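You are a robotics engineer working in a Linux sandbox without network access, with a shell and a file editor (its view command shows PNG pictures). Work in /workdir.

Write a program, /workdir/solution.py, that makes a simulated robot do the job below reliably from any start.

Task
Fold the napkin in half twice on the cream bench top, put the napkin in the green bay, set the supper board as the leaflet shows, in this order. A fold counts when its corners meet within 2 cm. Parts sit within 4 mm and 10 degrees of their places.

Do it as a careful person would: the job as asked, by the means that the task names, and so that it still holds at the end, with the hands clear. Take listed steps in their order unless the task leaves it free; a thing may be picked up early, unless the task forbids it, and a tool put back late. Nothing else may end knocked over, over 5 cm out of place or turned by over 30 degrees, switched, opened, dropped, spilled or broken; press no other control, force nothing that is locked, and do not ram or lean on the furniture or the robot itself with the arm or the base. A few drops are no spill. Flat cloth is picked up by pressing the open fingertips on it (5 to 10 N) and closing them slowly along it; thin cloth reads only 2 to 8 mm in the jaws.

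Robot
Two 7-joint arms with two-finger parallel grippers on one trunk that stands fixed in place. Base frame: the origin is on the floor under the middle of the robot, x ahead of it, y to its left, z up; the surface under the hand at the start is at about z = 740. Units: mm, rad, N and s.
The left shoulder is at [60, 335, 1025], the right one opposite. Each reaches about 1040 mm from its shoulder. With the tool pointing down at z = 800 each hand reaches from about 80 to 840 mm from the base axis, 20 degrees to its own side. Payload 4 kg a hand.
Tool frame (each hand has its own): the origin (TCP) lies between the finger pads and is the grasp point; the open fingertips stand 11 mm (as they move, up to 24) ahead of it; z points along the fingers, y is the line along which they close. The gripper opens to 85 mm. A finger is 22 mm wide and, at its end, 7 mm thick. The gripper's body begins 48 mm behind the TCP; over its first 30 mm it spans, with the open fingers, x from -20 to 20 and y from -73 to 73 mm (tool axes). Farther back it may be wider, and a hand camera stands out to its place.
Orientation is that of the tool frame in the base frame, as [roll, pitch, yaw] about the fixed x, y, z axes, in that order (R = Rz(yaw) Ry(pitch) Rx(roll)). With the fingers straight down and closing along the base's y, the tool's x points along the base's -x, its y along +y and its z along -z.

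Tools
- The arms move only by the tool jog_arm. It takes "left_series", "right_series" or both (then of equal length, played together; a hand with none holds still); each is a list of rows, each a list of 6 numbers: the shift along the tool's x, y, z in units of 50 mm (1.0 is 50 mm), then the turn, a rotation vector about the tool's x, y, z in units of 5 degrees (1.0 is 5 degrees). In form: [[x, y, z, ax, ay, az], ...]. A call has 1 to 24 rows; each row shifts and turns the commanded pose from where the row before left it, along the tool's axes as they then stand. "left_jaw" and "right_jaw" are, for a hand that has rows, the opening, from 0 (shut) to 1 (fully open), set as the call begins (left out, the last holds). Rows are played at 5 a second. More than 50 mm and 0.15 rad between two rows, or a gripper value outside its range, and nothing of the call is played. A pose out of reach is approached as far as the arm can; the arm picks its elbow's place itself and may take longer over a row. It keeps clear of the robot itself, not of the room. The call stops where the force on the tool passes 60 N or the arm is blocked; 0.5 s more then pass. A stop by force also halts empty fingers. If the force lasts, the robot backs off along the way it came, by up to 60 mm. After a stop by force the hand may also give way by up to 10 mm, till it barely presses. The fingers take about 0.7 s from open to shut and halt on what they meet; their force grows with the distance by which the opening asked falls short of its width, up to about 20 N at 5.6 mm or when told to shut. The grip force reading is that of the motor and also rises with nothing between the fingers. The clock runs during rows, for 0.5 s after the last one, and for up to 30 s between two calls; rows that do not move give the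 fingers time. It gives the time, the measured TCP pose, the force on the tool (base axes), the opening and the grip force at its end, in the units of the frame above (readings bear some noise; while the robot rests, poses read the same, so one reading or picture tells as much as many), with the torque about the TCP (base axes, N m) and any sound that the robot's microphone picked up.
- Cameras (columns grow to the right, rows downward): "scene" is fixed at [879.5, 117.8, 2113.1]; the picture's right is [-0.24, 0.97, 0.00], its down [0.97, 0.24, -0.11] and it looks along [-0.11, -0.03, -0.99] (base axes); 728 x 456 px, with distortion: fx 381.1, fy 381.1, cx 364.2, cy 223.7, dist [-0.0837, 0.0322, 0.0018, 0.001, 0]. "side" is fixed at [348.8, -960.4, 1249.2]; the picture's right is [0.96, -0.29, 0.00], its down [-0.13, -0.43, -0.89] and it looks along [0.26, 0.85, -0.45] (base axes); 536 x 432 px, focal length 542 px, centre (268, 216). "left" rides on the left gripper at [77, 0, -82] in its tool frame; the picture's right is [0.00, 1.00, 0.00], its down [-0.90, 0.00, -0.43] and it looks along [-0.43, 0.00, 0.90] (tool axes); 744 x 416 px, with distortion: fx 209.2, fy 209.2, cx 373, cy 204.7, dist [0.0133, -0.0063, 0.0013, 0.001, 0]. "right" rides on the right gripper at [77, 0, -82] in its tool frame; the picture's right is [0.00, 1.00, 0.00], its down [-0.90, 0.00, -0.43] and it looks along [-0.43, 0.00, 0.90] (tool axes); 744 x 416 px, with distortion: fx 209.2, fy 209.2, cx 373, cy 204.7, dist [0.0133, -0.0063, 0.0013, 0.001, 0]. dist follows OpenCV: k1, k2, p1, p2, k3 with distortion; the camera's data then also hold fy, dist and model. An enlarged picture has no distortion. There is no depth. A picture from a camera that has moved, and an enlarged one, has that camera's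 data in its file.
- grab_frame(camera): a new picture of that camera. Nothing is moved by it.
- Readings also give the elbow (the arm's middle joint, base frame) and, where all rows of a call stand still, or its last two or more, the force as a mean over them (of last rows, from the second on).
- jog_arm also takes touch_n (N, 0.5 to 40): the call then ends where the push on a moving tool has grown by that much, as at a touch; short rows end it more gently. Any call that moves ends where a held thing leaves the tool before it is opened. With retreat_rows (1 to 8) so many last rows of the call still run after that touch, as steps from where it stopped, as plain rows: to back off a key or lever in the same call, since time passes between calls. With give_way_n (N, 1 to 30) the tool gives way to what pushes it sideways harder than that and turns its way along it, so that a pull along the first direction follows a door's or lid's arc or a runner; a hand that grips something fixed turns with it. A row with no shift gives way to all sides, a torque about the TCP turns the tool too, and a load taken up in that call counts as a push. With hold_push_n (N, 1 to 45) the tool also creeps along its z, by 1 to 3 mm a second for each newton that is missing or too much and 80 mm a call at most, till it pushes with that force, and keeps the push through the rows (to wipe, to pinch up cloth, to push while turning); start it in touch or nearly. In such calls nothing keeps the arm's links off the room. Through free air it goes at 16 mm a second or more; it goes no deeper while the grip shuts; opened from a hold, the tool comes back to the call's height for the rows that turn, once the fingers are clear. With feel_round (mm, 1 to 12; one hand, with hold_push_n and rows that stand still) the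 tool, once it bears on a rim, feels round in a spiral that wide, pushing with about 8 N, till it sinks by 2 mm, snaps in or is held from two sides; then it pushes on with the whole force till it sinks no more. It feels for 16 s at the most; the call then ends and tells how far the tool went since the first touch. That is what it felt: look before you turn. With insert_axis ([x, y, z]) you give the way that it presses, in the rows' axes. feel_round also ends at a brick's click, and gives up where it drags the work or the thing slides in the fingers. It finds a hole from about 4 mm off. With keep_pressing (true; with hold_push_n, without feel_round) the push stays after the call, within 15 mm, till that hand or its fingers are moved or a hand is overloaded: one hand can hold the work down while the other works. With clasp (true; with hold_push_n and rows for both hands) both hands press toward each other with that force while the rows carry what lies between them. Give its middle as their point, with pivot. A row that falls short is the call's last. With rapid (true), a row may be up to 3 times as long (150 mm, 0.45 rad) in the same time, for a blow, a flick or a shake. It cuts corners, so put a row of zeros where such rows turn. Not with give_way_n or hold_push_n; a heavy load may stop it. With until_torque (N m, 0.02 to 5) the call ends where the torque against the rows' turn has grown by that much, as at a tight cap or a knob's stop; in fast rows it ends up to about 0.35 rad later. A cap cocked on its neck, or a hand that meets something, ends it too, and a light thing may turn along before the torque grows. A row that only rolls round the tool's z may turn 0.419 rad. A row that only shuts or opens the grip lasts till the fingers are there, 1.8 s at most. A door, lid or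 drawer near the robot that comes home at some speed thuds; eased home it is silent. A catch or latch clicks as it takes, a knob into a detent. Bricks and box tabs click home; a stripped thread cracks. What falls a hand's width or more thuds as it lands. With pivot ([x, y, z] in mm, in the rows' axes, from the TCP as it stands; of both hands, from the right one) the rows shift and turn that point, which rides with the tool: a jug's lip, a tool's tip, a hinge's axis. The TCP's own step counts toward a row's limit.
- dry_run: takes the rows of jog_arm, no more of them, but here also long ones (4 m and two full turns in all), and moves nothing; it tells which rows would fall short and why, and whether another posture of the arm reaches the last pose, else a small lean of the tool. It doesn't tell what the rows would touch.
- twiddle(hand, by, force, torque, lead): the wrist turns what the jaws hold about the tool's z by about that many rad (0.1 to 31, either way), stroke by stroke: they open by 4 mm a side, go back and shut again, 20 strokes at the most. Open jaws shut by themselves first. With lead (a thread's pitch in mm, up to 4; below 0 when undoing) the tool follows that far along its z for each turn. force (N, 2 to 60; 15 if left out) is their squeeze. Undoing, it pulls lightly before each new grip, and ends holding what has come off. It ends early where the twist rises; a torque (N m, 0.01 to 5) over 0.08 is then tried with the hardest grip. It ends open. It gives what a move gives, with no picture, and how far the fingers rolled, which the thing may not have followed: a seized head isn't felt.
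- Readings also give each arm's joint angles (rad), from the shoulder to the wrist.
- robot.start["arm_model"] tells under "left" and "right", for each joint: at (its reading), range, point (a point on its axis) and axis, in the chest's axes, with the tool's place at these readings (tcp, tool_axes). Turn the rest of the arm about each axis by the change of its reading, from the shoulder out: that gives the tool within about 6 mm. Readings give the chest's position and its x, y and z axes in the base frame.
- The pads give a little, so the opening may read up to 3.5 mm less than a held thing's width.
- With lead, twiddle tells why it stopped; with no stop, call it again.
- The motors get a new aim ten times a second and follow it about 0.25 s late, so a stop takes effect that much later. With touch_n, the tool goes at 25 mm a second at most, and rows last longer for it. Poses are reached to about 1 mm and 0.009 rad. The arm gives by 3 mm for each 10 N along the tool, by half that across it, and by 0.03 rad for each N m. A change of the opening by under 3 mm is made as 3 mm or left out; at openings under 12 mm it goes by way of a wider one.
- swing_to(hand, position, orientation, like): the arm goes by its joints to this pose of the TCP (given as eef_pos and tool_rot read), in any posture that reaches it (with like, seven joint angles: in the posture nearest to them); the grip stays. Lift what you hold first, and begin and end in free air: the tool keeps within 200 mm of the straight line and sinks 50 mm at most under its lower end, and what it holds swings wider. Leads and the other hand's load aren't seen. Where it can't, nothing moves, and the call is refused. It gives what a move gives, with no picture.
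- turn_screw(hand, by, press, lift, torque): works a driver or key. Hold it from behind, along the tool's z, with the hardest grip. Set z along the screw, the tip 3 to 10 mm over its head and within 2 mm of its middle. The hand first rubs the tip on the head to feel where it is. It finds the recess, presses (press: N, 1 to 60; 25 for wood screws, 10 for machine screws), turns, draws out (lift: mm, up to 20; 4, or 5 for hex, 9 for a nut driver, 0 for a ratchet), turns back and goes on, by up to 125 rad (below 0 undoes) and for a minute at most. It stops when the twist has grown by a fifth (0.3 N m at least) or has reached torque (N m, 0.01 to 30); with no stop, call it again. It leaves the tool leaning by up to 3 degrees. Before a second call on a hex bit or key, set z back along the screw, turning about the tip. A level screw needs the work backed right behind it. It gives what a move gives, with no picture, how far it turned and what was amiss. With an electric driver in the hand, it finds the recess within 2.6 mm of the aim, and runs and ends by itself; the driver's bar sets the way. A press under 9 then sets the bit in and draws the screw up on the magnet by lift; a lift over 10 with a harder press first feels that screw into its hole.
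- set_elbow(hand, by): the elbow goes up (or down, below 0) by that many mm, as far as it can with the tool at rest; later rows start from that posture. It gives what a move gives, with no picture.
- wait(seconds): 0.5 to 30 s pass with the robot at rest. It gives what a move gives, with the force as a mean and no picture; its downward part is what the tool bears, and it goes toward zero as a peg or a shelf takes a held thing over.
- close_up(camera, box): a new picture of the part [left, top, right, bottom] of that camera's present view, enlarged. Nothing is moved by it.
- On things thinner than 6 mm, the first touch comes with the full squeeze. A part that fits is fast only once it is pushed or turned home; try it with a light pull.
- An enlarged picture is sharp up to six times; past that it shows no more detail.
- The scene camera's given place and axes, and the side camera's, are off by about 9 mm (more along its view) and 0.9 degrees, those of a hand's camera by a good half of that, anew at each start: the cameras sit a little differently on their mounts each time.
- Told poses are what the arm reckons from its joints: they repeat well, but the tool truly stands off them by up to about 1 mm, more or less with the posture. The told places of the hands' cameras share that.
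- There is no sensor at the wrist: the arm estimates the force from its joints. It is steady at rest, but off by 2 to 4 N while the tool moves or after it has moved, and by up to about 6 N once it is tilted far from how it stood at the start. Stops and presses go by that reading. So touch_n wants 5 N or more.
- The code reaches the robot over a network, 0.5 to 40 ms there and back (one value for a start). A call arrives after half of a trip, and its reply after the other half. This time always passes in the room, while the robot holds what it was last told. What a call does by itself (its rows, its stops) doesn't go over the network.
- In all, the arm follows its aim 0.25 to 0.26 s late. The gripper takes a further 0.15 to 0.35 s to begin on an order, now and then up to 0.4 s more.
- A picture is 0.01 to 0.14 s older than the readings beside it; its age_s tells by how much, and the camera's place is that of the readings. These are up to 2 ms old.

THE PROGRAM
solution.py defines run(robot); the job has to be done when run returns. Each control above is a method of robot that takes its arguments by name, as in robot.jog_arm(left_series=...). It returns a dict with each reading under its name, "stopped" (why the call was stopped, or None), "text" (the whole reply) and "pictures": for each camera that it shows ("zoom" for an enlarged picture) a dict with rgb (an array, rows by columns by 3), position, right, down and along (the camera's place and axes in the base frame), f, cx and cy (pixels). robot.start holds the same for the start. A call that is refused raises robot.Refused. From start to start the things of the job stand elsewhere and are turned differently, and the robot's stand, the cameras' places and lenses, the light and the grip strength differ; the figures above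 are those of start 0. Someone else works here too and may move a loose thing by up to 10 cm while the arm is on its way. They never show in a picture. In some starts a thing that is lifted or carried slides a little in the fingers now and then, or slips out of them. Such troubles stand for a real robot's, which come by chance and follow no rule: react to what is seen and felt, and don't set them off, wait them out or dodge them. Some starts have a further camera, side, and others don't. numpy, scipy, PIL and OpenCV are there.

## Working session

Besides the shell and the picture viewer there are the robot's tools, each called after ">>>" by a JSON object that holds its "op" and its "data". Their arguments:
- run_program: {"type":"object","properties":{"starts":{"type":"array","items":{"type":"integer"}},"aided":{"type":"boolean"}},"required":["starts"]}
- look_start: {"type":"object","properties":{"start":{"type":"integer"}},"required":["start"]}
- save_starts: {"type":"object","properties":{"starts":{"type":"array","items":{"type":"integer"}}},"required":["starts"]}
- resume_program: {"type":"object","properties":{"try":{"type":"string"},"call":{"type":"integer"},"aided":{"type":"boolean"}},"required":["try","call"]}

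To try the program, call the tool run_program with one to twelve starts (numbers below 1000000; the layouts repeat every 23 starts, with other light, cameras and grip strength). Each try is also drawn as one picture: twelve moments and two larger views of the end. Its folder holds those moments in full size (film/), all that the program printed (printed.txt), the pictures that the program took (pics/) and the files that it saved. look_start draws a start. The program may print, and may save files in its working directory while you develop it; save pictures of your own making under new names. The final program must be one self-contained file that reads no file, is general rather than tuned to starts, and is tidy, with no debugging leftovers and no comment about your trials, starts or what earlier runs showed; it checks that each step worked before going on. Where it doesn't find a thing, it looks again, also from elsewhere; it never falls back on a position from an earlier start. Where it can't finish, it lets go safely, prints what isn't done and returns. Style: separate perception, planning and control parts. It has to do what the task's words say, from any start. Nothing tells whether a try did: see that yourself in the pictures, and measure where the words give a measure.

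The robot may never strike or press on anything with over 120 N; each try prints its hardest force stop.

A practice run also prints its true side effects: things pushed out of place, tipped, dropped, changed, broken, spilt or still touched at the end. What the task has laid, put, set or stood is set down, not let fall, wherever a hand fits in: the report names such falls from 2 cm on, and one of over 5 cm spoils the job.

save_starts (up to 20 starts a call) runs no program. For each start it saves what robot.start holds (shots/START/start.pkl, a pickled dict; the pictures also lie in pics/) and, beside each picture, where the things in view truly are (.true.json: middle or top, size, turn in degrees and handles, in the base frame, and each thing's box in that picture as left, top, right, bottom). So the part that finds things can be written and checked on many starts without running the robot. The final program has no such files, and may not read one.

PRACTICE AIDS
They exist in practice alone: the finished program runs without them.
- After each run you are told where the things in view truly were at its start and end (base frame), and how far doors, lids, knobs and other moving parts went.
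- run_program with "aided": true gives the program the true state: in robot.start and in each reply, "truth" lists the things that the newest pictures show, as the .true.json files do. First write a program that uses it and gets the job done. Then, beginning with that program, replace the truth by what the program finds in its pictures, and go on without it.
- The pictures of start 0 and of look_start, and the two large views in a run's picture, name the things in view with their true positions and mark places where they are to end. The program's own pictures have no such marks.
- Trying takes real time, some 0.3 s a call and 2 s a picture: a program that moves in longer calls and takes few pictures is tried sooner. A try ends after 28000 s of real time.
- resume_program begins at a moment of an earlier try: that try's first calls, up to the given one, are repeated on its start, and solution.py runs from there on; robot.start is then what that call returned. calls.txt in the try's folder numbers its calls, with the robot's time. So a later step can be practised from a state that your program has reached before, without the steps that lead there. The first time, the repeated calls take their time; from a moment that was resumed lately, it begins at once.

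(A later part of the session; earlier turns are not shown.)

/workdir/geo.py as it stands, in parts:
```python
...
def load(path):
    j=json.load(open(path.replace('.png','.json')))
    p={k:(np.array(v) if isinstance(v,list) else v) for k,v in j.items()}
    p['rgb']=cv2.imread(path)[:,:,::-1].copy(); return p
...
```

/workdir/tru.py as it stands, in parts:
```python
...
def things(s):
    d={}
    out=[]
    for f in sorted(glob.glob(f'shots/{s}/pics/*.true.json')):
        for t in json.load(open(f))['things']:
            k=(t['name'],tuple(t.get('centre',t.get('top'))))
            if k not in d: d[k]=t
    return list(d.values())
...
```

View /workdir/v/m.png

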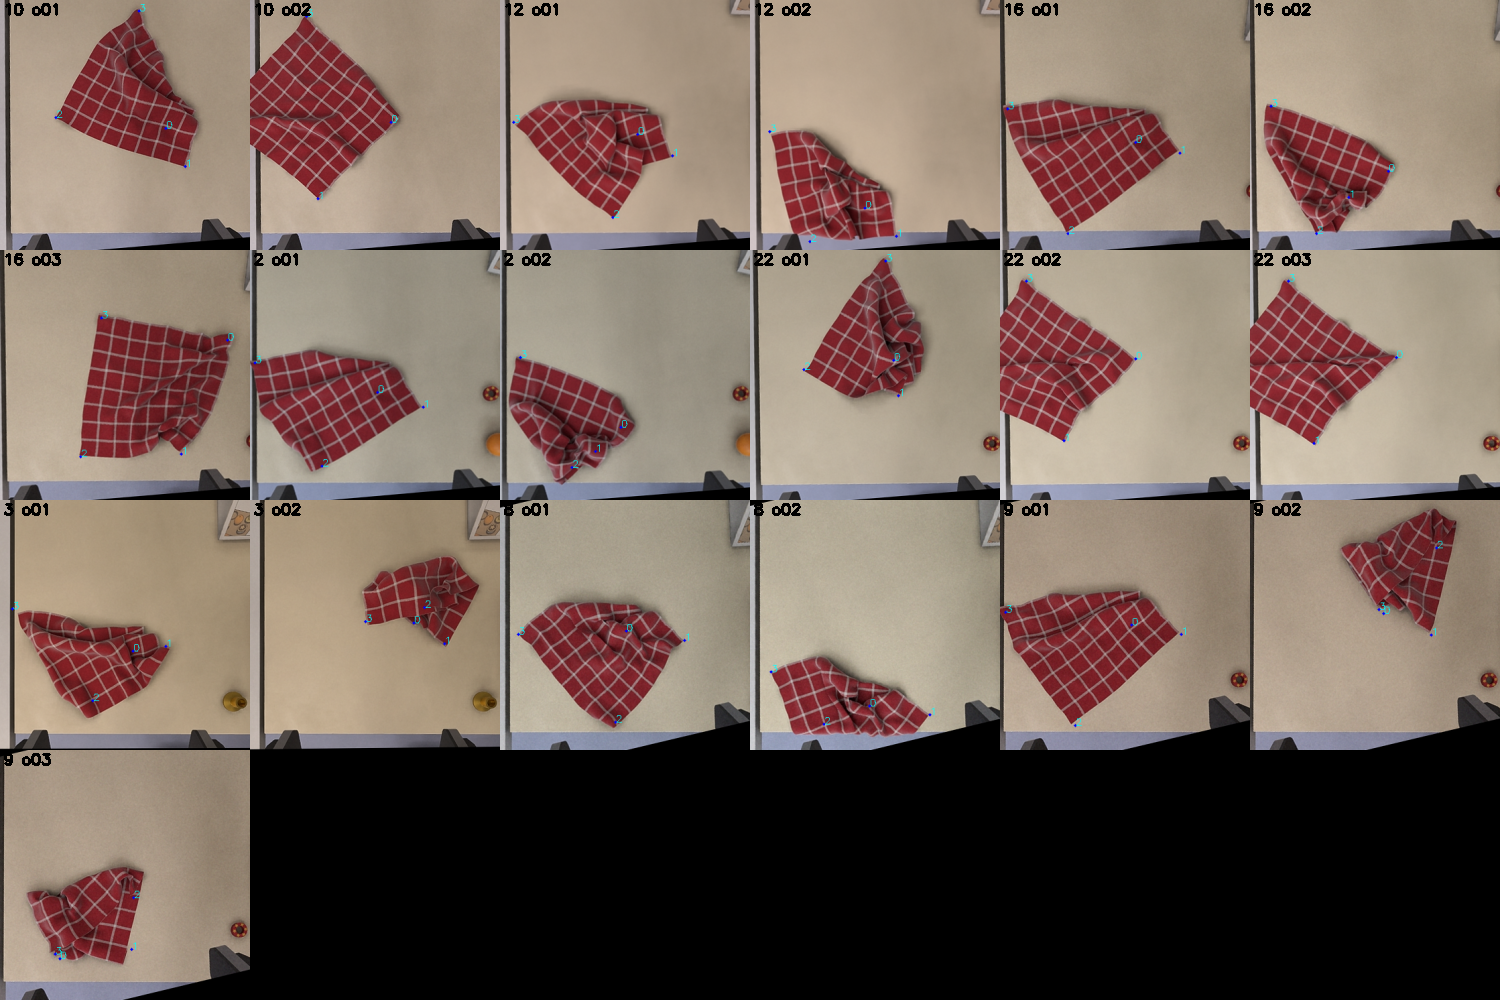

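```bash
cd /workdir && ls && cat lib0.py && cat exp.py
```

```text
exp.py
geo.py
lib0.py
mk.sh
mont.py
om.py
pics
runs
shots
solution.py
start0
tru.py
v
import numpy as np, time, cv2, json
from scipy.spatial.transform import Rotation as Rot
np.set_printoptions(precision=1,suppress=True,linewidth=200)
DOWN=np.diag([-1.,1,-1])
def rot(v): return Rot.from_rotvec(v).as_matrix()
def tool(yaw=0,tilt=0):
    "yaw: heading of the camera's view; tilt>0: fingers lean toward the heading"
    return rot([0,0,yaw])@rot([0,-tilt,0])@DOWN
def project(pic,P):
    d=np.asarray(P,float)-pic['position']
    z=d@pic['along']; x=d@pic['right']/z; y=d@pic['down']/z
    if 'dist' in pic:
        k1,k2,p1,p2,k3=pic['dist']; r=x*x+y*y; g=1+r*(k1+r*(k2+r*k3))
        x,y=x*g+2*p1*x*y+p2*(r+2*x*x), y*g+p1*(r+2*y*y)+2*p2*x*y
    return np.stack([pic['cx']+pic['f']*x, pic['cy']+pic.get('fy',pic['f'])*y],-1)
class Kin:
    def __init__(s,m,chest):
        s.at=np.array(m['at']); s.lim=np.array(m['range']); s.pt=np.array(m['point'])+chest; s.ax=np.array(m['axis']); s.ax/=np.linalg.norm(s.ax,axis=1)[:,None]
        s.tcp=np.array(m['tcp'])+chest; s.R0=Rot.from_matrix(np.array(m['tool_axes']).T).as_matrix(); s.sh=s.pt[1]
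    def fk(s,q):
        Rs=Rot.from_rotvec(s.ax*(q-s.at)[:,None]).as_matrix()
        R=np.eye(3); t=np.zeros(3); P=[];A=[]
        for i in range(7):
            P.append(R@s.pt[i]+t); A.append(R@s.ax[i])
            t=t+R@(s.pt[i]-Rs[i]@s.pt[i]); R=R@Rs[i]
        return R@s.tcp+t,R@s.R0,np.array(P),np.array(A)
    def ik(s,q,p,R,n=4):
        for _ in range(n):
            p0,R0,P,A=s.fk(q)
            e=np.r_[(p-p0)/300,Rot.from_matrix(R@R0.T).as_rotvec()]
            J=np.vstack([np.cross(A,p0-P).T/300,A.T])
            q=q+J.T@np.linalg.solve(J@J.T+1e-3*np.eye(6),e)
        return q,np.linalg.norm(e)
class Rig:
    def __init__(s,robot):
        s.robot=robot; s.r=robot.start; s.cams=dict(robot.start['pictures']); s.truth={}; s.note(robot.start); s.kin={h:Kin(robot.start['arm_model'][h],np.array(robot.start['chest position'])) for h in('left','right')}
    def note(s,r):
        if 'left_eef_pos' in r: s.r=r
        for t in r.get('truth') or []: s.truth[t['name']]=t
        return r
    def pose(s,h): return np.array(s.r[h+'_eef_pos']),Rot.from_euler('xyz',s.r[h+'_tool_rot']).as_matrix()
    def rows(s,h,way,step=40,turn=0.12):
        p,R=s.pose(h); rows=[]
        for q,Q in way:
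            q=p if q is None else np.array(q,float); Q=R if Q is None else Q
            w=Rot.from_matrix(R.T@Q).as_rotvec()
            n=int(max(1,np.ceil(np.linalg.norm(q-p)/step),np.ceil(np.linalg.norm(w)/turn)))
            d=(q-p)/n
            for i in range(n):
                rows.append(list(R.T@d/50)+list(w/n/np.radians(5))); R=R@rot(w/n)
            p=q
        return [[float(x) for x in r] for r in rows]
    def jog(s,h,rows,jaw=None,**kw):
        for i in range(0,len(rows),24):
            a={h+'_series':rows[i:i+24]}
            if jaw is not None: a[h+'_jaw']=float(jaw)
            r=s.note(s.robot.jog_arm(**a,**kw))
            if r['stopped']: break
        return r
    def move(s,h,way,step=40,turn=.12,jaw=None,**kw): return s.jog(h,s.rows(h,way,step,turn),jaw,**kw)
    def go(s,h,p,R,step=45,turn=.14,**kw):
        p0,R0=s.pose(h); p=np.array(p,float); best=None
        w=Rot.from_matrix(R0.T@R); qt=w.as_quat(); tw=2*np.arctan2(qt[2],qt[3]); tw=(tw+np.pi)%(2*np.pi)-np.pi
        sw=Rot.from_matrix(R0.T@R@rot([0,0,-tw])).as_rotvec()
        for t in (tw,tw-np.sign(tw)*2*np.pi):
            n=int(max(1,np.ceil(np.linalg.norm(p-p0)/step),np.ceil(np.hypot(t,np.linalg.norm(sw))/turn)))
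            way=[(p0+(p-p0)*k/n,R0@rot(sw*k/n)@rot([0,0,t*k/n])) for k in range(1,n+1)]
            q=np.array(s.r[h+'_joint angles'])
            for a,b in way: q,e=s.kin[h].ik(q,a,b,2)
            c=max(abs(q[6])-2.8,0)*100+abs(t)
            if best is None or c<best[0]: best=(c,way,q)
        r=s.move(h,best[1],step=49,turn=.149,**kw)
        e=np.linalg.norm(s.pose(h)[0]-p)
        if e>4: print('  GO short',e,best[2].round(2).tolist(),s.r[h+'_joint angles'],r['stopped'])
        return r
    def say(s,h,tag=''):
        r=s.r; print(tag,'t',r['time'],np.array(r[h+'_eef_pos']),'F',np.array(r[h+'_ft_force']),'w',r[h+'_width'],'g',r[h+'_grasp_force'],(r['stopped'] or '')[:60])
    def zoom(s,cam,P,size):
        pic=s.cams[cam]; q=project(pic,P); k=pic['f']*size/2/((np.array(P)-pic['position'])@pic['along'])
        H,W=pic['rgb'].shape[:2]
        r=s.note(s.robot.close_up(camera=cam,box=[int(max(0,q[0]-k)),int(max(0,q[1]-k)),int(min(W,q[0]+k)),int(min(H,q[1]+k))])); return r['pictures']['zoom']
    def grab(s,cam):
        r=s.note(s.robot.grab_frame(camera=cam)); s.cams[cam]=r['pictures'][cam]; return s.cams[cam]
    def nap(s):
        n=s.truth['napkin']; print('   nap',[[int(x) for x in c] for c in n['own_corners']],{k:v for k,v in n.items() if k not in('own_corners','corners','name')}); return np.array(n['own_corners'])
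STILL=[[0.]*6]
def unit(v): v=np.array(v,float); return v/np.linalg.norm(v)
def ang(v): return np.arctan2(v[1],v[0])
def dirv(a): return np.array([np.cos(a),np.sin(a),0.])
class Bench:
    def __init__(s,t): s.c=np.array(t['top']); s.yaw=np.radians(t['yaw']+90); s.R=rot([0,0,s.yaw])
    def W(s,x,y,z=0): return s.c+s.R@np.array([x,y,z],float)
    def L(s,P): return (np.array(P)-s.c)@s.R
def reach(g,h,P,R): return np.linalg.norm(np.array(P)-R[:,2]*310-g.kin[h].sh)
def lean(g,h,pts,yaw):
    "heading (camera away from shoulder) and least tilt that reaches all pts"
    out=pts[0]-g.kin[h].sh; out[2]=0
    far=max(pts,key=lambda p:np.linalg.norm(p-g.kin[h].sh))-g.kin[h].sh
    if dirv(yaw)@far>0: yaw+=np.pi
    for t in np.radians(np.arange(0,46,2.5)):
        if all(reach(g,h,p+[0,0,24],tool(yaw,-t))<715 for p in pts): break
    return yaw,-t
def tip(P,R,lift=0):
    "TCP that puts the closed fingertips' lowest edge at P"
    low=R[:,0]*(-11*np.sign(R[2,0]))*min(1,abs(R[2,0])/.05)
    return np.array(P)+[0,0,lift]-R[:,2]*24-low*[0,0,1]
def pinch(g,h,P,R,jaw=.5,push=7,over=70,tries=3,nudge=None):
    P=np.array([P[0],P[1],740.]); ax=[float(x) for x in R.T@[0,0,-1]]
    g.go(h,tip(P,R,over),R,jaw=jaw)
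    for k in range(tries):
        g.move(h,[(tip(P,R,12),R)],step=25,jaw=jaw)
        g.move(h,[(tip(P,R,-12),R)],step=3,touch_n=5)
        g.jog(h,STILL*2,hold_push_n=push,insert_axis=ax); t=g.r['time']
        g.jog(h,STILL*2,jaw=0,hold_push_n=push,insert_axis=ax); t=g.r['time']-t
        g.move(h,[(tip(P,R,12),R)],step=6)
        print('   pinch',round(t,1),g.r[h+'_width'],g.r[h+'_grasp_force'],'tilt',round(np.degrees(np.arccos(min(1,-R[2,2])))))
        if g.r[h+'_width']>.6: return True
        if nudge is not None: P=P+nudge
        g.jog(h,STILL,jaw=jaw)
    return False
def ortho(pic,c,yaw,w,h,res,z):
    u=np.array([np.cos(yaw),np.sin(yaw)]); v=np.array([-np.sin(yaw),np.cos(yaw)])
    a=(np.arange(int(h/res))-h/res/2+.5)*-res; b=(np.arange(int(w/res))-w/res/2+.5)*-res
    P=np.array(c[:2])+a[:,None,None]*u+b[None,:,None]*v
    P=np.dstack([P,np.full(P.shape[:2],z)])
    q=project(pic,P).astype(np.float32)
    im=cv2.remap(np.ascontiguousarray(pic['rgb']),q[...,0],q[...,1],cv2.INTER_CUBIC)
    f=lambda p:(int(round(w/res/2-.5-(np.array(p[:2])-c[:2])@v/res)),int(round(h/res/2-.5-(np.array(p[:2])-c[:2])@u/res)))
    return im,f
NLOOK=[0]
def look(g,h,B,c,H=460):
    out=c-g.kin[h].sh; out[2]=0; u=unit(out)
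    cam=np.array([c[0],c[1],740+H])-u*110
    R=tool(ang(u)+np.pi,-.44)
    p=cam-R@[77,0,-82]
    while reach(g,h,p,R)>715: p-=u*10
    g.go(h,p,R,jaw=1); g.jog(h,STILL*1)
    g.grab(h) if h not in g.cams else None; pic=g.note(g.robot.close_up(camera=h,box=[130,0,614,270]))['pictures']['zoom']; g.pic=pic; n=g.truth['napkin']
    print('   nap',[B.L(c).round().astype(int).tolist() for c in n['own_corners']],*[v for k,v in n.items() if k not in('own_corners','corners','name','centre')])
    im,f=ortho(pic,B.W(-110,340),B.yaw,560,560,1.5,742); im=im[:,:,::-1].copy()
    for i,c in enumerate(n['own_corners']): cv2.circle(im,f(c),2,(255,0,0),-1); cv2.putText(im,str(i),f(c),0,.5,(255,255,0),1)
    cv2.imwrite(f'o{NLOOK[0]:02d}.png',im); json.dump(n,open(f'o{NLOOK[0]:02d}.json','w')); NLOOK[0]+=1
    return np.array(n['own_corners'])
def release(g,h,jaw=.4):
    g.jog(h,STILL*3,jaw=jaw); p,R=g.pose(h); g.move(h,[(p+[0,0,70],R)],step=25)
def carry(g,h,R,pts,step=25):
    r=g.move(h,[(tip([p[0],p[1],740],R,p[2]),R) for p in pts],step=step)
    if r['stopped']: print('   STOP',r['stopped'][:90],g.r[h+'_width'])
def at(P,z): return np.array([P[0],P[1],z])
LAY={(689,391):0,(280,704):1,(653,288):2,(642,238):3,(659,286):4,(753,-354):5,(654,384):6,(649,192):7,(660,403):8,(692,393):9,(674,239):10,(694,276):11,(661,313):12,(662,179):13,(694,251):14,(678,380):15,(653,305):16,(644,260):17,(682,228):18,(673,-253):19,(271,755):20,(695,137):21,(679,279):22}
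def layout(g):
    c=g.robot.start['truth']; c=[t for t in c if t['name']=='napkin'][0]['centre']; return LAY.get((int(c[0]),int(c[1])))

def redmask(im):
    im=im.astype(np.float32); m=((im[...,0]-im[...,1])/(im[...,0]+im[...,1]+10)>.25)&(im[...,1]<im[...,2]*1.25)
    return cv2.morphologyEx(m.astype(np.uint8),cv2.MORPH_CLOSE,np.ones((9,9),np.uint8))
def inward(g,c,r=45):
    im,_=ortho(g.pic,np.array(c),0,2*r,2*r,1,742); m=redmask(im); y,x=np.mgrid[:2*r,:2*r]-r+.5; k=(x*x+y*y<r*r)
    m=(m>0)&k
    if not m.any(): return np.array([1.,0,0]),0
    return unit([-y[m].mean(),-x[m].mean(),0]),m.sum()/k.sum()
def grip_corner(g,h,c,pts,inset=33):
    d,fr=inward(g,c); P=at(c+d*inset,740); best=None
    for da in (0,.4,-.4,.78,-.78):
        yaw,t=lean(g,h,[P]+[at(p,740+p[2]) for p in pts],ang(d)+da); cost=-t+abs(da)*.4
        if best is None or cost<best[0]: best=(cost,tool(yaw,t))
    R=best[1]
    return (P,R,d) if pinch(g,h,P,R,nudge=d*5) else (None,None,None)
def square(C,L=312):
    c=C[:,:2].mean(0); z=(C[:,0]-c[0])+1j*(C[:,1]-c[1]); k=np.exp(-1j*np.pi/2*np.arange(4)); a=np.angle((z/k).sum())
    q=L/2**.5*np.exp(1j*a)*k
    return c,np.stack([q.real,q.imag],1)

def wrap(a): return (a+np.pi)%(2*np.pi)-np.pi
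def orient(g,h,P,yaw):
    out=unit(at(P-g.kin[h].sh,0)); ax=np.cross(out,[0,0,1.])
    for t in np.radians(np.arange(0,46,2.5)):
        R=rot(ax*t)@tool(yaw)
        if reach(g,h,tip(at(P,740+P[2]),R),R)<715: break
    return R
def drag(g,h,c,pts,yaws,inset=33,step=22,d=None):
    "yaws: outward direction of the corner at each point"
    if d is None: d,fr=inward(g,c)
    P=at(c+d*inset,740); y0=ang(d); ys=[y0]
    for y in yaws: ys.append(ys[-1]+wrap(y+np.pi-ys[-1]))
    ys=np.array(ys); best=None
    for off in (0,np.pi):
        rel=np.array([y+off-ang(p-g.kin[h].sh) for y,p in zip(ys,[P]+pts)]); rel=np.unwrap(rel); rel-=np.floor(rel[0]/2/np.pi)*2*np.pi
        cost=np.abs(rel-np.pi).max()
        if best is None or cost<best[0]: best=(cost,off)
    ys=ys+best[1]; best=None
    for da in (0,.4,-.4,.78,-.78):
        for t in np.radians(np.arange(0,46,2.5)):
            if reach(g,h,P+[0,0,24],tool(ys[0]+da,-t))<715: break
        if best is None or t+abs(da)*.4<best[0]: best=(t+abs(da)*.4,da,t)
    R=tool(ys[0]+best[1],-best[2]); ys=ys+best[1]
    if not pinch(g,h,P,R,nudge=d*5): return False
    way=[]; prev=(at(P,15),ys[0])
    for p,y in zip(pts,ys[1:]):
        n=int(np.ceil(max(np.linalg.norm(p-prev[0])/step,abs(y-prev[1])/.12,1)))
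        for k in range(1,n+1):
            q=prev[0]+(p-prev[0])*k/n; R=orient(g,h,q,prev[1]+(y-prev[1])*k/n); way.append((tip(at(q,740),R,q[2]),R))
        prev=(p,y)
    r=g.move(h,way,step=49,turn=.149)
    if r['stopped']: print('   STOP',r['stopped'][:90],g.r[h+'_width'])
    e=np.linalg.norm(g.pose(h)[0]-way[-1][0])
    if e>5: print('   short',e,g.r[h+'_joint angles'])
    return True
def unpinch(g,h):
    p,R=g.pose(h)
    if abs(R[2,1])<.06:
        g.move(h,[(p-[0,0,20],R)],step=3,touch_n=5); g.jog(h,STILL*2,jaw=.45,hold_push_n=3,insert_axis=[float(x) for x in R.T@[0,0,-1]])
    release(g,h,.45)
def slide(g,h,P,pts,yaw,push=6,jaw=.15):
    R=tool(yaw); P=at(P,740); g.go(h,tip(P,R,70),R,jaw=jaw); g.move(h,[(tip(P,R,14),R)],step=25); g.move(h,[(tip(P,R,-12),R)],step=3,touch_n=5)
    g.jog(h,STILL*2,hold_push_n=push); z=g.pose(h)[0][2]
    g.move(h,[(at(q,z),R) for q in pts],step=12,hold_push_n=push); g.say(h,'slid')
    p,R=g.pose(h); g.move(h,[(p+[0,0,70],R)])
def run(robot):
    g=Rig(robot); h='left'; t0=time.time(); B=Bench(g.truth['cream bench top']); k=layout(g)
    V=lambda x,y,z: at(B.W(x,y),z); L=lambda: look(g,h,B,B.W(-130,360)); D=np.radians
    C=L()
    var={3:'flip',9:'flip',16:'mid',2:'mid',10:'far',22:'far',8:'slide',12:'slide'}[k]; print(var)
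    if var=='far':
        drag(g,h,C[3],[V(-200,450,25),V(-50,440,25),V(110,330,25),V(110,330,3)],[D(60),D(10),D(-15),D(-15)]); unpinch(g,h); C=L()
        u=unit(at(C[2]-C[0],0)); Q=at(C[0]+u*420,25)
        drag(g,h,C[2],[Q,at(Q,3)],[ang(u)]*2); unpinch(g,h); C=L()
    elif var=='slide':
        d,_=inward(g,C[3]); slide(g,h,C[3]+d*25,[V(-220,480,0),V(-110,560,0)],np.pi); C=L()
        u=unit(at(C[2]-C[0],0)); slide(g,h,C[0]-u*20,[C[0]+u*150],np.pi); C=L()
    else:
        drag(g,h,C[3],[V(-200,470,25),V(-90,570,25),V(-90,570,3)],[D(80),D(70),D(70)]); unpinch(g,h); C=L()
        u=unit(at(C[2]-C[0],0))
        if var=='flip':
            Q=C[0]-u*230; y=ang(u)
            drag(g,h,C[2],[at(C[2]-u*100,100),at(C[0]-u*60,130),at(Q+u*40,60),at(Q,5)],[y]*4); release(g,h); C=L()
        else:
            drag(g,h,C[0],[at(C[0]+u*100,100),at(C[0]+u*200,80),at(C[0]+u*170,25)],[ang(u)]*3,inset=-10,d=-u); release(g,h); C=L()
    d,fr=inward(g,C[0]); print('fr',fr)
    if fr<.45:
        u=unit(at(C[0]-C[2],0)); Q=at(C[2]+u*425,25); q=B.L(Q); Q=V(np.clip(q[0],-310,110),np.clip(q[1],150,600),25)
        drag(g,h,C[0],[Q,at(Q,3)],[ang(u)]*2); unpinch(g,h); C=L()
    print('real',time.time()-t0)
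```

View /workdir/start0/pics/000_scene.png

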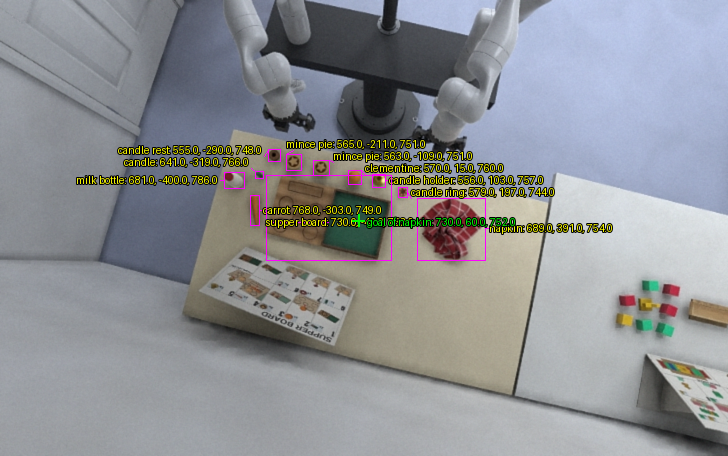

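```bash
cd /workdir && cat om.py mont.py geo.py tru.py && ls runs | tail -30 && python3 om.py 012 280
```

```text
import sys,glob,cv2,numpy as np,os
# om.py runprefix [cell]  -> montage of o*.png, one try after another
ds=sorted(glob.glob(f'runs/{sys.argv[1]}*')); w=int(sys.argv[2]) if len(sys.argv)>2 else 250
pat=sys.argv[3] if len(sys.argv)>3 else 'o*.png'
cols=1500//w; ims=[]
for d in ds:
    for f in sorted(glob.glob(d+'/'+pat)):
        im=cv2.resize(cv2.imread(f),(w,w),interpolation=cv2.INTER_AREA); cv2.putText(im,d.split('start')[1]+' '+os.path.basename(f)[:-4],(3,14),0,.5,(0,0,0),2); ims.append(im)
while len(ims)%cols: ims.append(ims[0]*0)
cv2.imwrite('v/m.png',np.vstack([np.hstack(ims[i:i+cols]) for i in range(0,len(ims),cols)]))
import sys,glob,cv2,numpy as np,os
# mont.py [run dir|-] cols cellw cellh pattern...
d=sys.argv[1]
if d=='-': d=sorted(glob.glob('runs/*'))[-1]
cols,w,h=map(int,sys.argv[2:5])
fs=[]
for p in sys.argv[5:] or ['pics/*.png']:
    fs+=sorted(glob.glob(os.path.join(d,p)))
fs=[f for f in fs if '/000_' not in f]
ims=[]
for f in fs:
    im=cv2.imread(f); k=min(w/im.shape[1],h/im.shape[0]); im=cv2.resize(im,None,fx=k,fy=k,interpolation=cv2.INTER_AREA)
    c=np.zeros((h,w,3),np.uint8); c[:im.shape[0],:im.shape[1]]=im[:h,:w]
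    cv2.putText(c,os.path.basename(f)[:-4],(4,14),0,.5,(0,255,255),1); ims.append(c)
while len(ims)%cols: ims.append(ims[0]*0)
cv2.imwrite('v/m.png',np.vstack([np.hstack(ims[i:i+cols]) for i in range(0,len(ims),cols)])); print(d,len(fs))
import numpy as np, cv2, json, pickle
def load(path):
    j=json.load(open(path.replace('.png','.json')))
    p={k:(np.array(v) if isinstance(v,list) else v) for k,v in j.items()}
    p['rgb']=cv2.imread(path)[:,:,::-1].copy(); return p
def project(pic,P):
    d=np.asarray(P,float)-pic['position']
    z=d@pic['along']; x=d@pic['right']/z; y=d@pic['down']/z
    if 'dist' in pic:
        k1,k2,p1,p2,k3=pic['dist']; r=x*x+y*y; g=1+r*(k1+r*(k2+r*k3))
        x,y=x*g+2*p1*x*y+p2*(r+2*x*x), y*g+p1*(r+2*y*y)+2*p2*x*y
    return np.stack([pic['cx']+pic['f']*x, pic['cy']+pic.get('fy',pic['f'])*y],-1)
def ortho(pic,c,yaw,w,h,res,z):
    # picture up = +x' (away from robot), left = +y'
    u=np.array([np.cos(yaw),np.sin(yaw)]); v=np.array([-np.sin(yaw),np.cos(yaw)])
    a=(np.arange(int(h/res))-h/res/2+.5)*-res; b=(np.arange(int(w/res))-w/res/2+.5)*-res
    P=np.array(c[:2])+a[:,None,None]*u+b[None,:,None]*v
    P=np.dstack([P,np.full(P.shape[:2],z)])
    q=project(pic,P).astype(np.float32)
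    im=cv2.remap(np.ascontiguousarray(pic['rgb']),q[...,0],q[...,1],cv2.INTER_CUBIC)
    f=lambda p:(int(round(w/res/2-.5-(np.array(p[:2])-c[:2])@v/res)),int(round(h/res/2-.5-(np.array(p[:2])-c[:2])@u/res)))
    return im,f
import json,glob,pickle,sys
def things(s):
    d={}
    out=[]
    for f in sorted(glob.glob(f'shots/{s}/pics/*.true.json')):
        for t in json.load(open(f))['things']:
            k=(t['name'],tuple(t.get('centre',t.get('top'))))
            if k not in d: d[k]=t
    return list(d.values())
if __name__=='__main__':
  for s in range(30):
    st=pickle.load(open(f'shots/{s}/start.pkl','rb'))
    T=things(s)
    print(s,list(st['pictures']),st['left_eef_pos'],st['right_eef_pos'],st['chest position'],[round(x) for x in st['pictures']['scene']['position']])
    print('   ','; '.join(f"{t['name']} {[int(x) for x in t.get('centre',t.get('top'))]}"+(f" y{int(t['yaw'])}" if t['name'] in('supper board','carrot','cream bench top') else '')+(f" open{t['lies_open']}" if t['name']=='napkin' else '')  for t in sorted(T,key=lambda t:t['name'])))
008_start3
008_start4
008_start9
009_start10
009_start12
009_start16
009_start2
009_start22
009_start3
009_start8
009_start9
010_start10
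010_start2
010_start9
011_start10
011_start12
011_start16
011_start2
011_start22
011_start3
011_start8
011_start9
012_start10
012_start12
012_start16
012_start2
012_start22
012_start3
012_start8
012_start9
```

View /workdir/v/m.png

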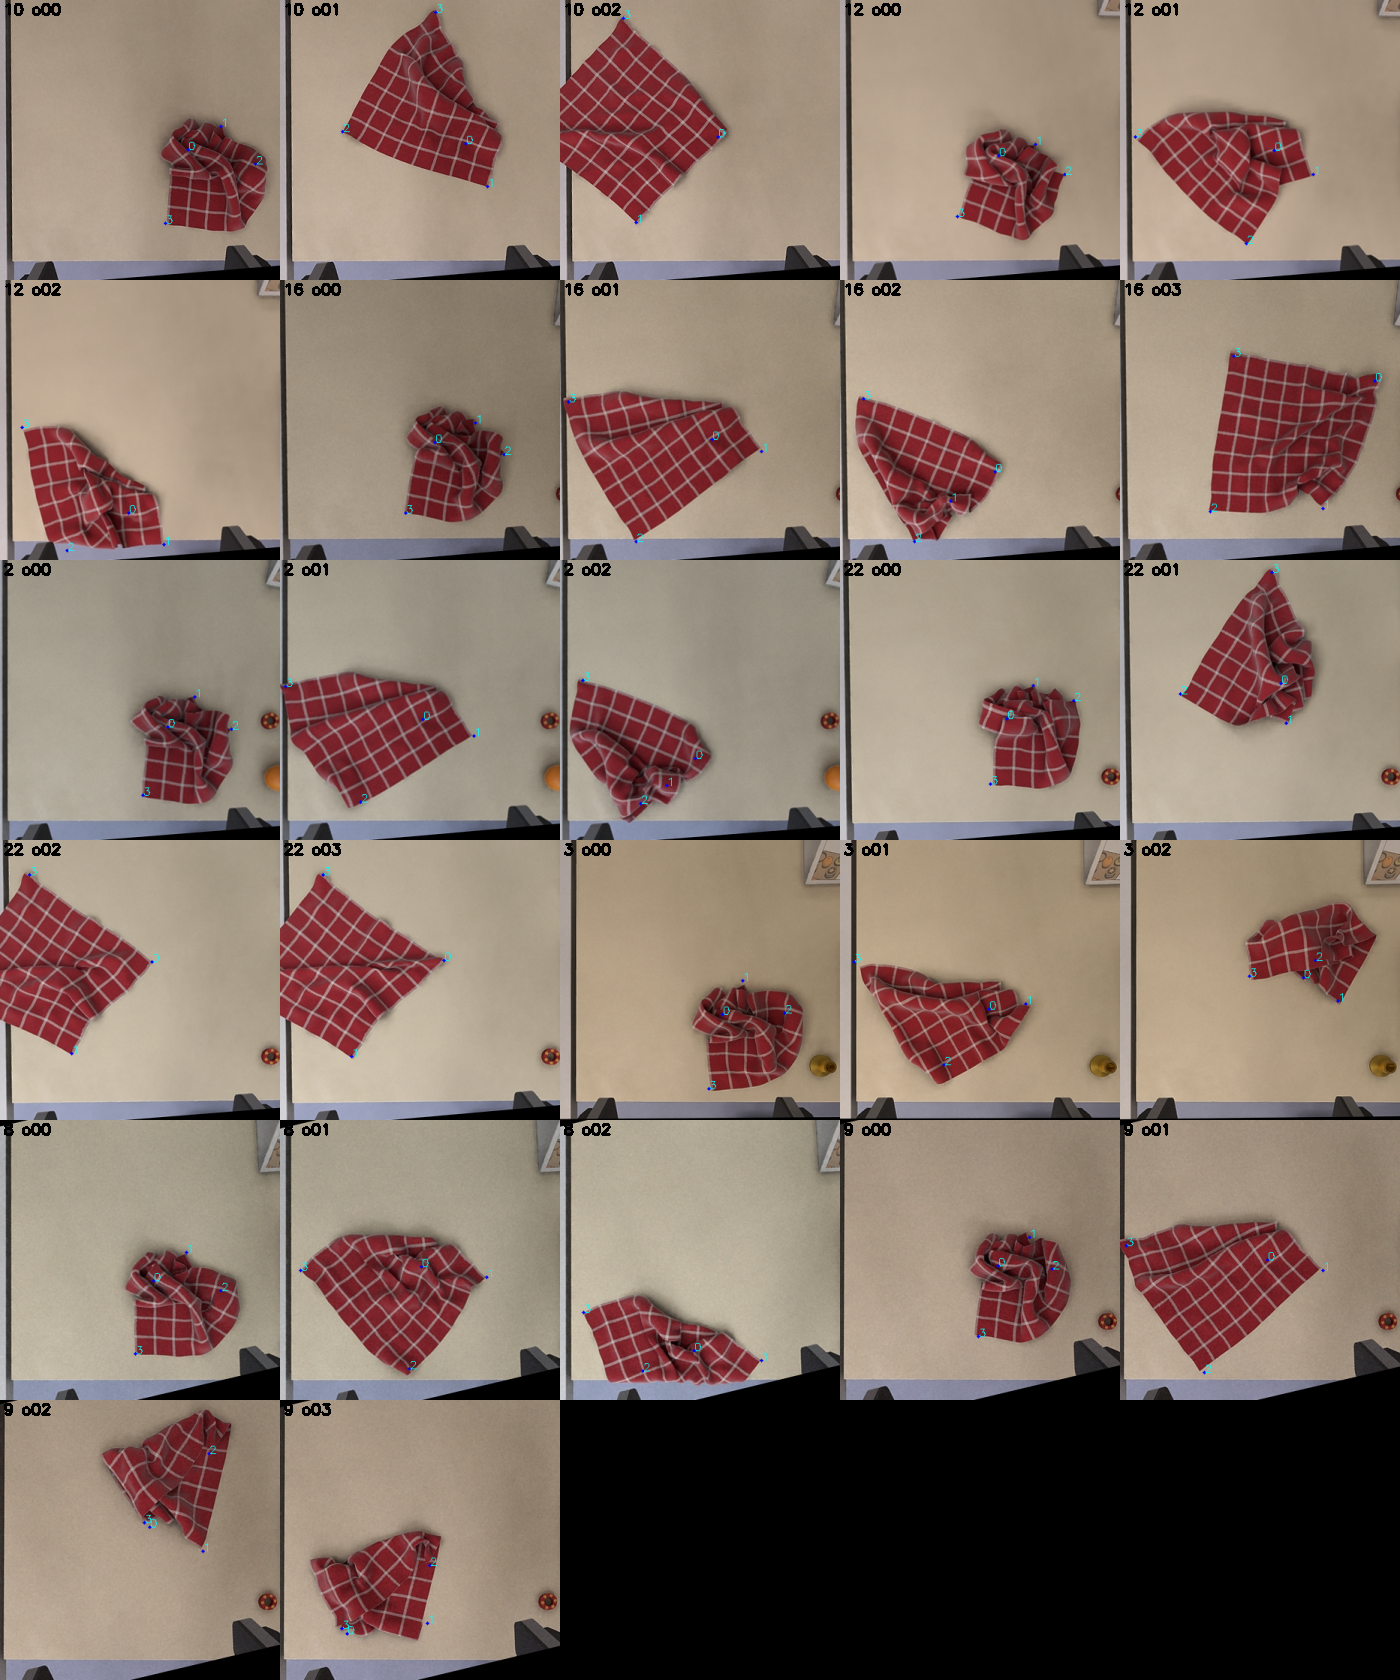

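```bash
cd /workdir && python3 - <<'E'
import numpy as np,pickle
from tru import things
for s in range(24):
    T={t['name']:t for t in things(s)}
    b=T['cream bench top']; c=np.array(b['top']); a=np.radians(b['yaw']+90); R=np.array([[np.cos(a),-np.sin(a)],[np.sin(a),np.cos(a)]])
    L=lambda p:((np.array(p[:2])-c[:2])@R).round().astype(int).tolist()
    st=pickle.load(open(f'shots/{s}/start.pkl','rb'))
    near=max([(L(t['centre'])[1],L(t['centre'])[0],t['name']) for t in things(s) if t['name'] in('candle ring','candle holder','clementine','mince pie','candle','candle rest')])
    print(s,int(b['yaw']),'Ls',L([60,335]),'Rs',L([60,-335]),'nap',L(T['napkin']['centre']),[L(x) for x in T['napkin']['own_corners']],near)
E
```

```text
0 -90 Ls [-780, 205] Rs [-780, -465] nap [-151, 261] [[-121, 287], [-73, 222], [-173, 140], [-220, 386]] (67, -261, 'candle ring')
1 -45 Ls [-561, 165] Rs [-1034, -309] nap [-144, 270] [[-104, 306], [-64, 227], [-129, 138], [-244, 364]] (-4, -308, 'candle ring')
2 -90 Ls [-780, 305] Rs [-780, -365] nap [-187, 258] [[-164, 285], [-103, 231], [-168, 157], [-300, 335]] (82, -152, 'candle ring')
3 -90 Ls [-780, 355] Rs [-780, -315] nap [-198, 258] [[-178, 296], [-111, 255], [-176, 171], [-327, 322]] (102, -275, 'candle holder')
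4 -90 Ls [-780, 355] Rs [-780, -315] nap [-181, 306] [[-157, 313], [-99, 250], [-219, 155], [-269, 425]] (92, -164, 'candle ring')
5 -135 Ls [-1085, 249] Rs [-611, -225] nap [-107, 252] [[-72, 288], [-31, 214], [-88, 139], [-218, 341]] (50, -286, 'candle ring')
6 -90 Ls [-780, 205] Rs [-780, -465] nap [-186, 254] [[-174, 293], [-104, 270], [-120, 147], [-307, 305]] (91, -265, 'candle holder')
7 -90 Ls [-780, 405] Rs [-780, -265] nap [-191, 262] [[-181, 307], [-105, 272], [-119, 145], [-329, 298]] (35, -270, 'candle ring')
8 -90 Ls [-780, 205] Rs [-780, -465] nap [-180, 273] [[-151, 313], [-95, 247], [-171, 178], [-297, 350]] (32, -283, 'candle holder')
9 -90 Ls [-780, 205] Rs [-780, -465] nap [-148, 263] [[-122, 304], [-64, 242], [-128, 196], [-262, 344]] (85, -235, 'candle ring')
10 -90 Ls [-780, 305] Rs [-780, -365] nap [-166, 209] [[-129, 244], [-83, 178], [-157, 109], [-276, 289]] (36, -306, 'candle ring')
11 -90 Ls [-780, 305] Rs [-780, -365] nap [-146, 246] [[-116, 285], [-61, 225], [-122, 122], [-241, 334]] (-8, -280, 'candle ring')
12 -90 Ls [-780, 305] Rs [-780, -365] nap [-179, 283] [[-141, 303], [-119, 229], [-179, 171], [-262, 385]] (19, -303, 'candle ring')
13 -90 Ls [-780, 355] Rs [-780, -315] nap [-178, 199] [[-152, 231], [-96, 204], [-154, 91], [-285, 290]] (51, -324, 'candle ring')
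14 -90 Ls [-780, 305] Rs [-780, -365] nap [-146, 221] [[-120, 256], [-66, 193], [-124, 111], [-249, 306]] (65, -321, 'candle ring')
15 -90 Ls [-780, 205] Rs [-780, -465] nap [-162, 250] [[-151, 296], [-74, 260], [-101, 135], [-290, 307]] (102, -278, 'candle ring')
16 -90 Ls [-780, 305] Rs [-780, -365] nap [-187, 275] [[-154, 310], [-115, 230], [-179, 172], [-296, 369]] (53, -263, 'candle ring')
17 -90 Ls [-780, 355] Rs [-780, -315] nap [-196, 280] [[-170, 308], [-115, 248], [-176, 171], [-293, 379]] (59, -268, 'clementine')
18 -90 Ls [-780, 405] Rs [-780, -265] nap [-158, 298] [[-126, 346], [-86, 261], [-147, 224], [-254, 406]] (110, -295, 'candle ring')
19 -135 Ls [-1034, 250] Rs [-561, -224] nap [-185, 267] [[-145, 284], [-128, 209], [-198, 153], [-260, 387]] (102, -238, 'candle ring')
20 -45 Ls [-561, 115] Rs [-1034, -359] nap [-115, 263] [[-94, 288], [-39, 237], [-78, 185], [-240, 332]] (-62, -266, 'candle holder')
21 -90 Ls [-780, 405] Rs [-780, -265] nap [-145, 207] [[-118, 236], [-65, 181], [-129, 106], [-234, 303]] (-6, -294, 'candle ring')
22 -90 Ls [-780, 305] Rs [-780, -365] nap [-161, 249] [[-147, 286], [-81, 234], [-111, 153], [-277, 319]] (88, -263, 'candle ring')
23 -90 Ls [-780, 205] Rs [-780, -465] nap [-151, 261] [[-121, 287], [-73, 222], [-173, 140], [-220, 386]] (67, -261, 'candle ring')
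```

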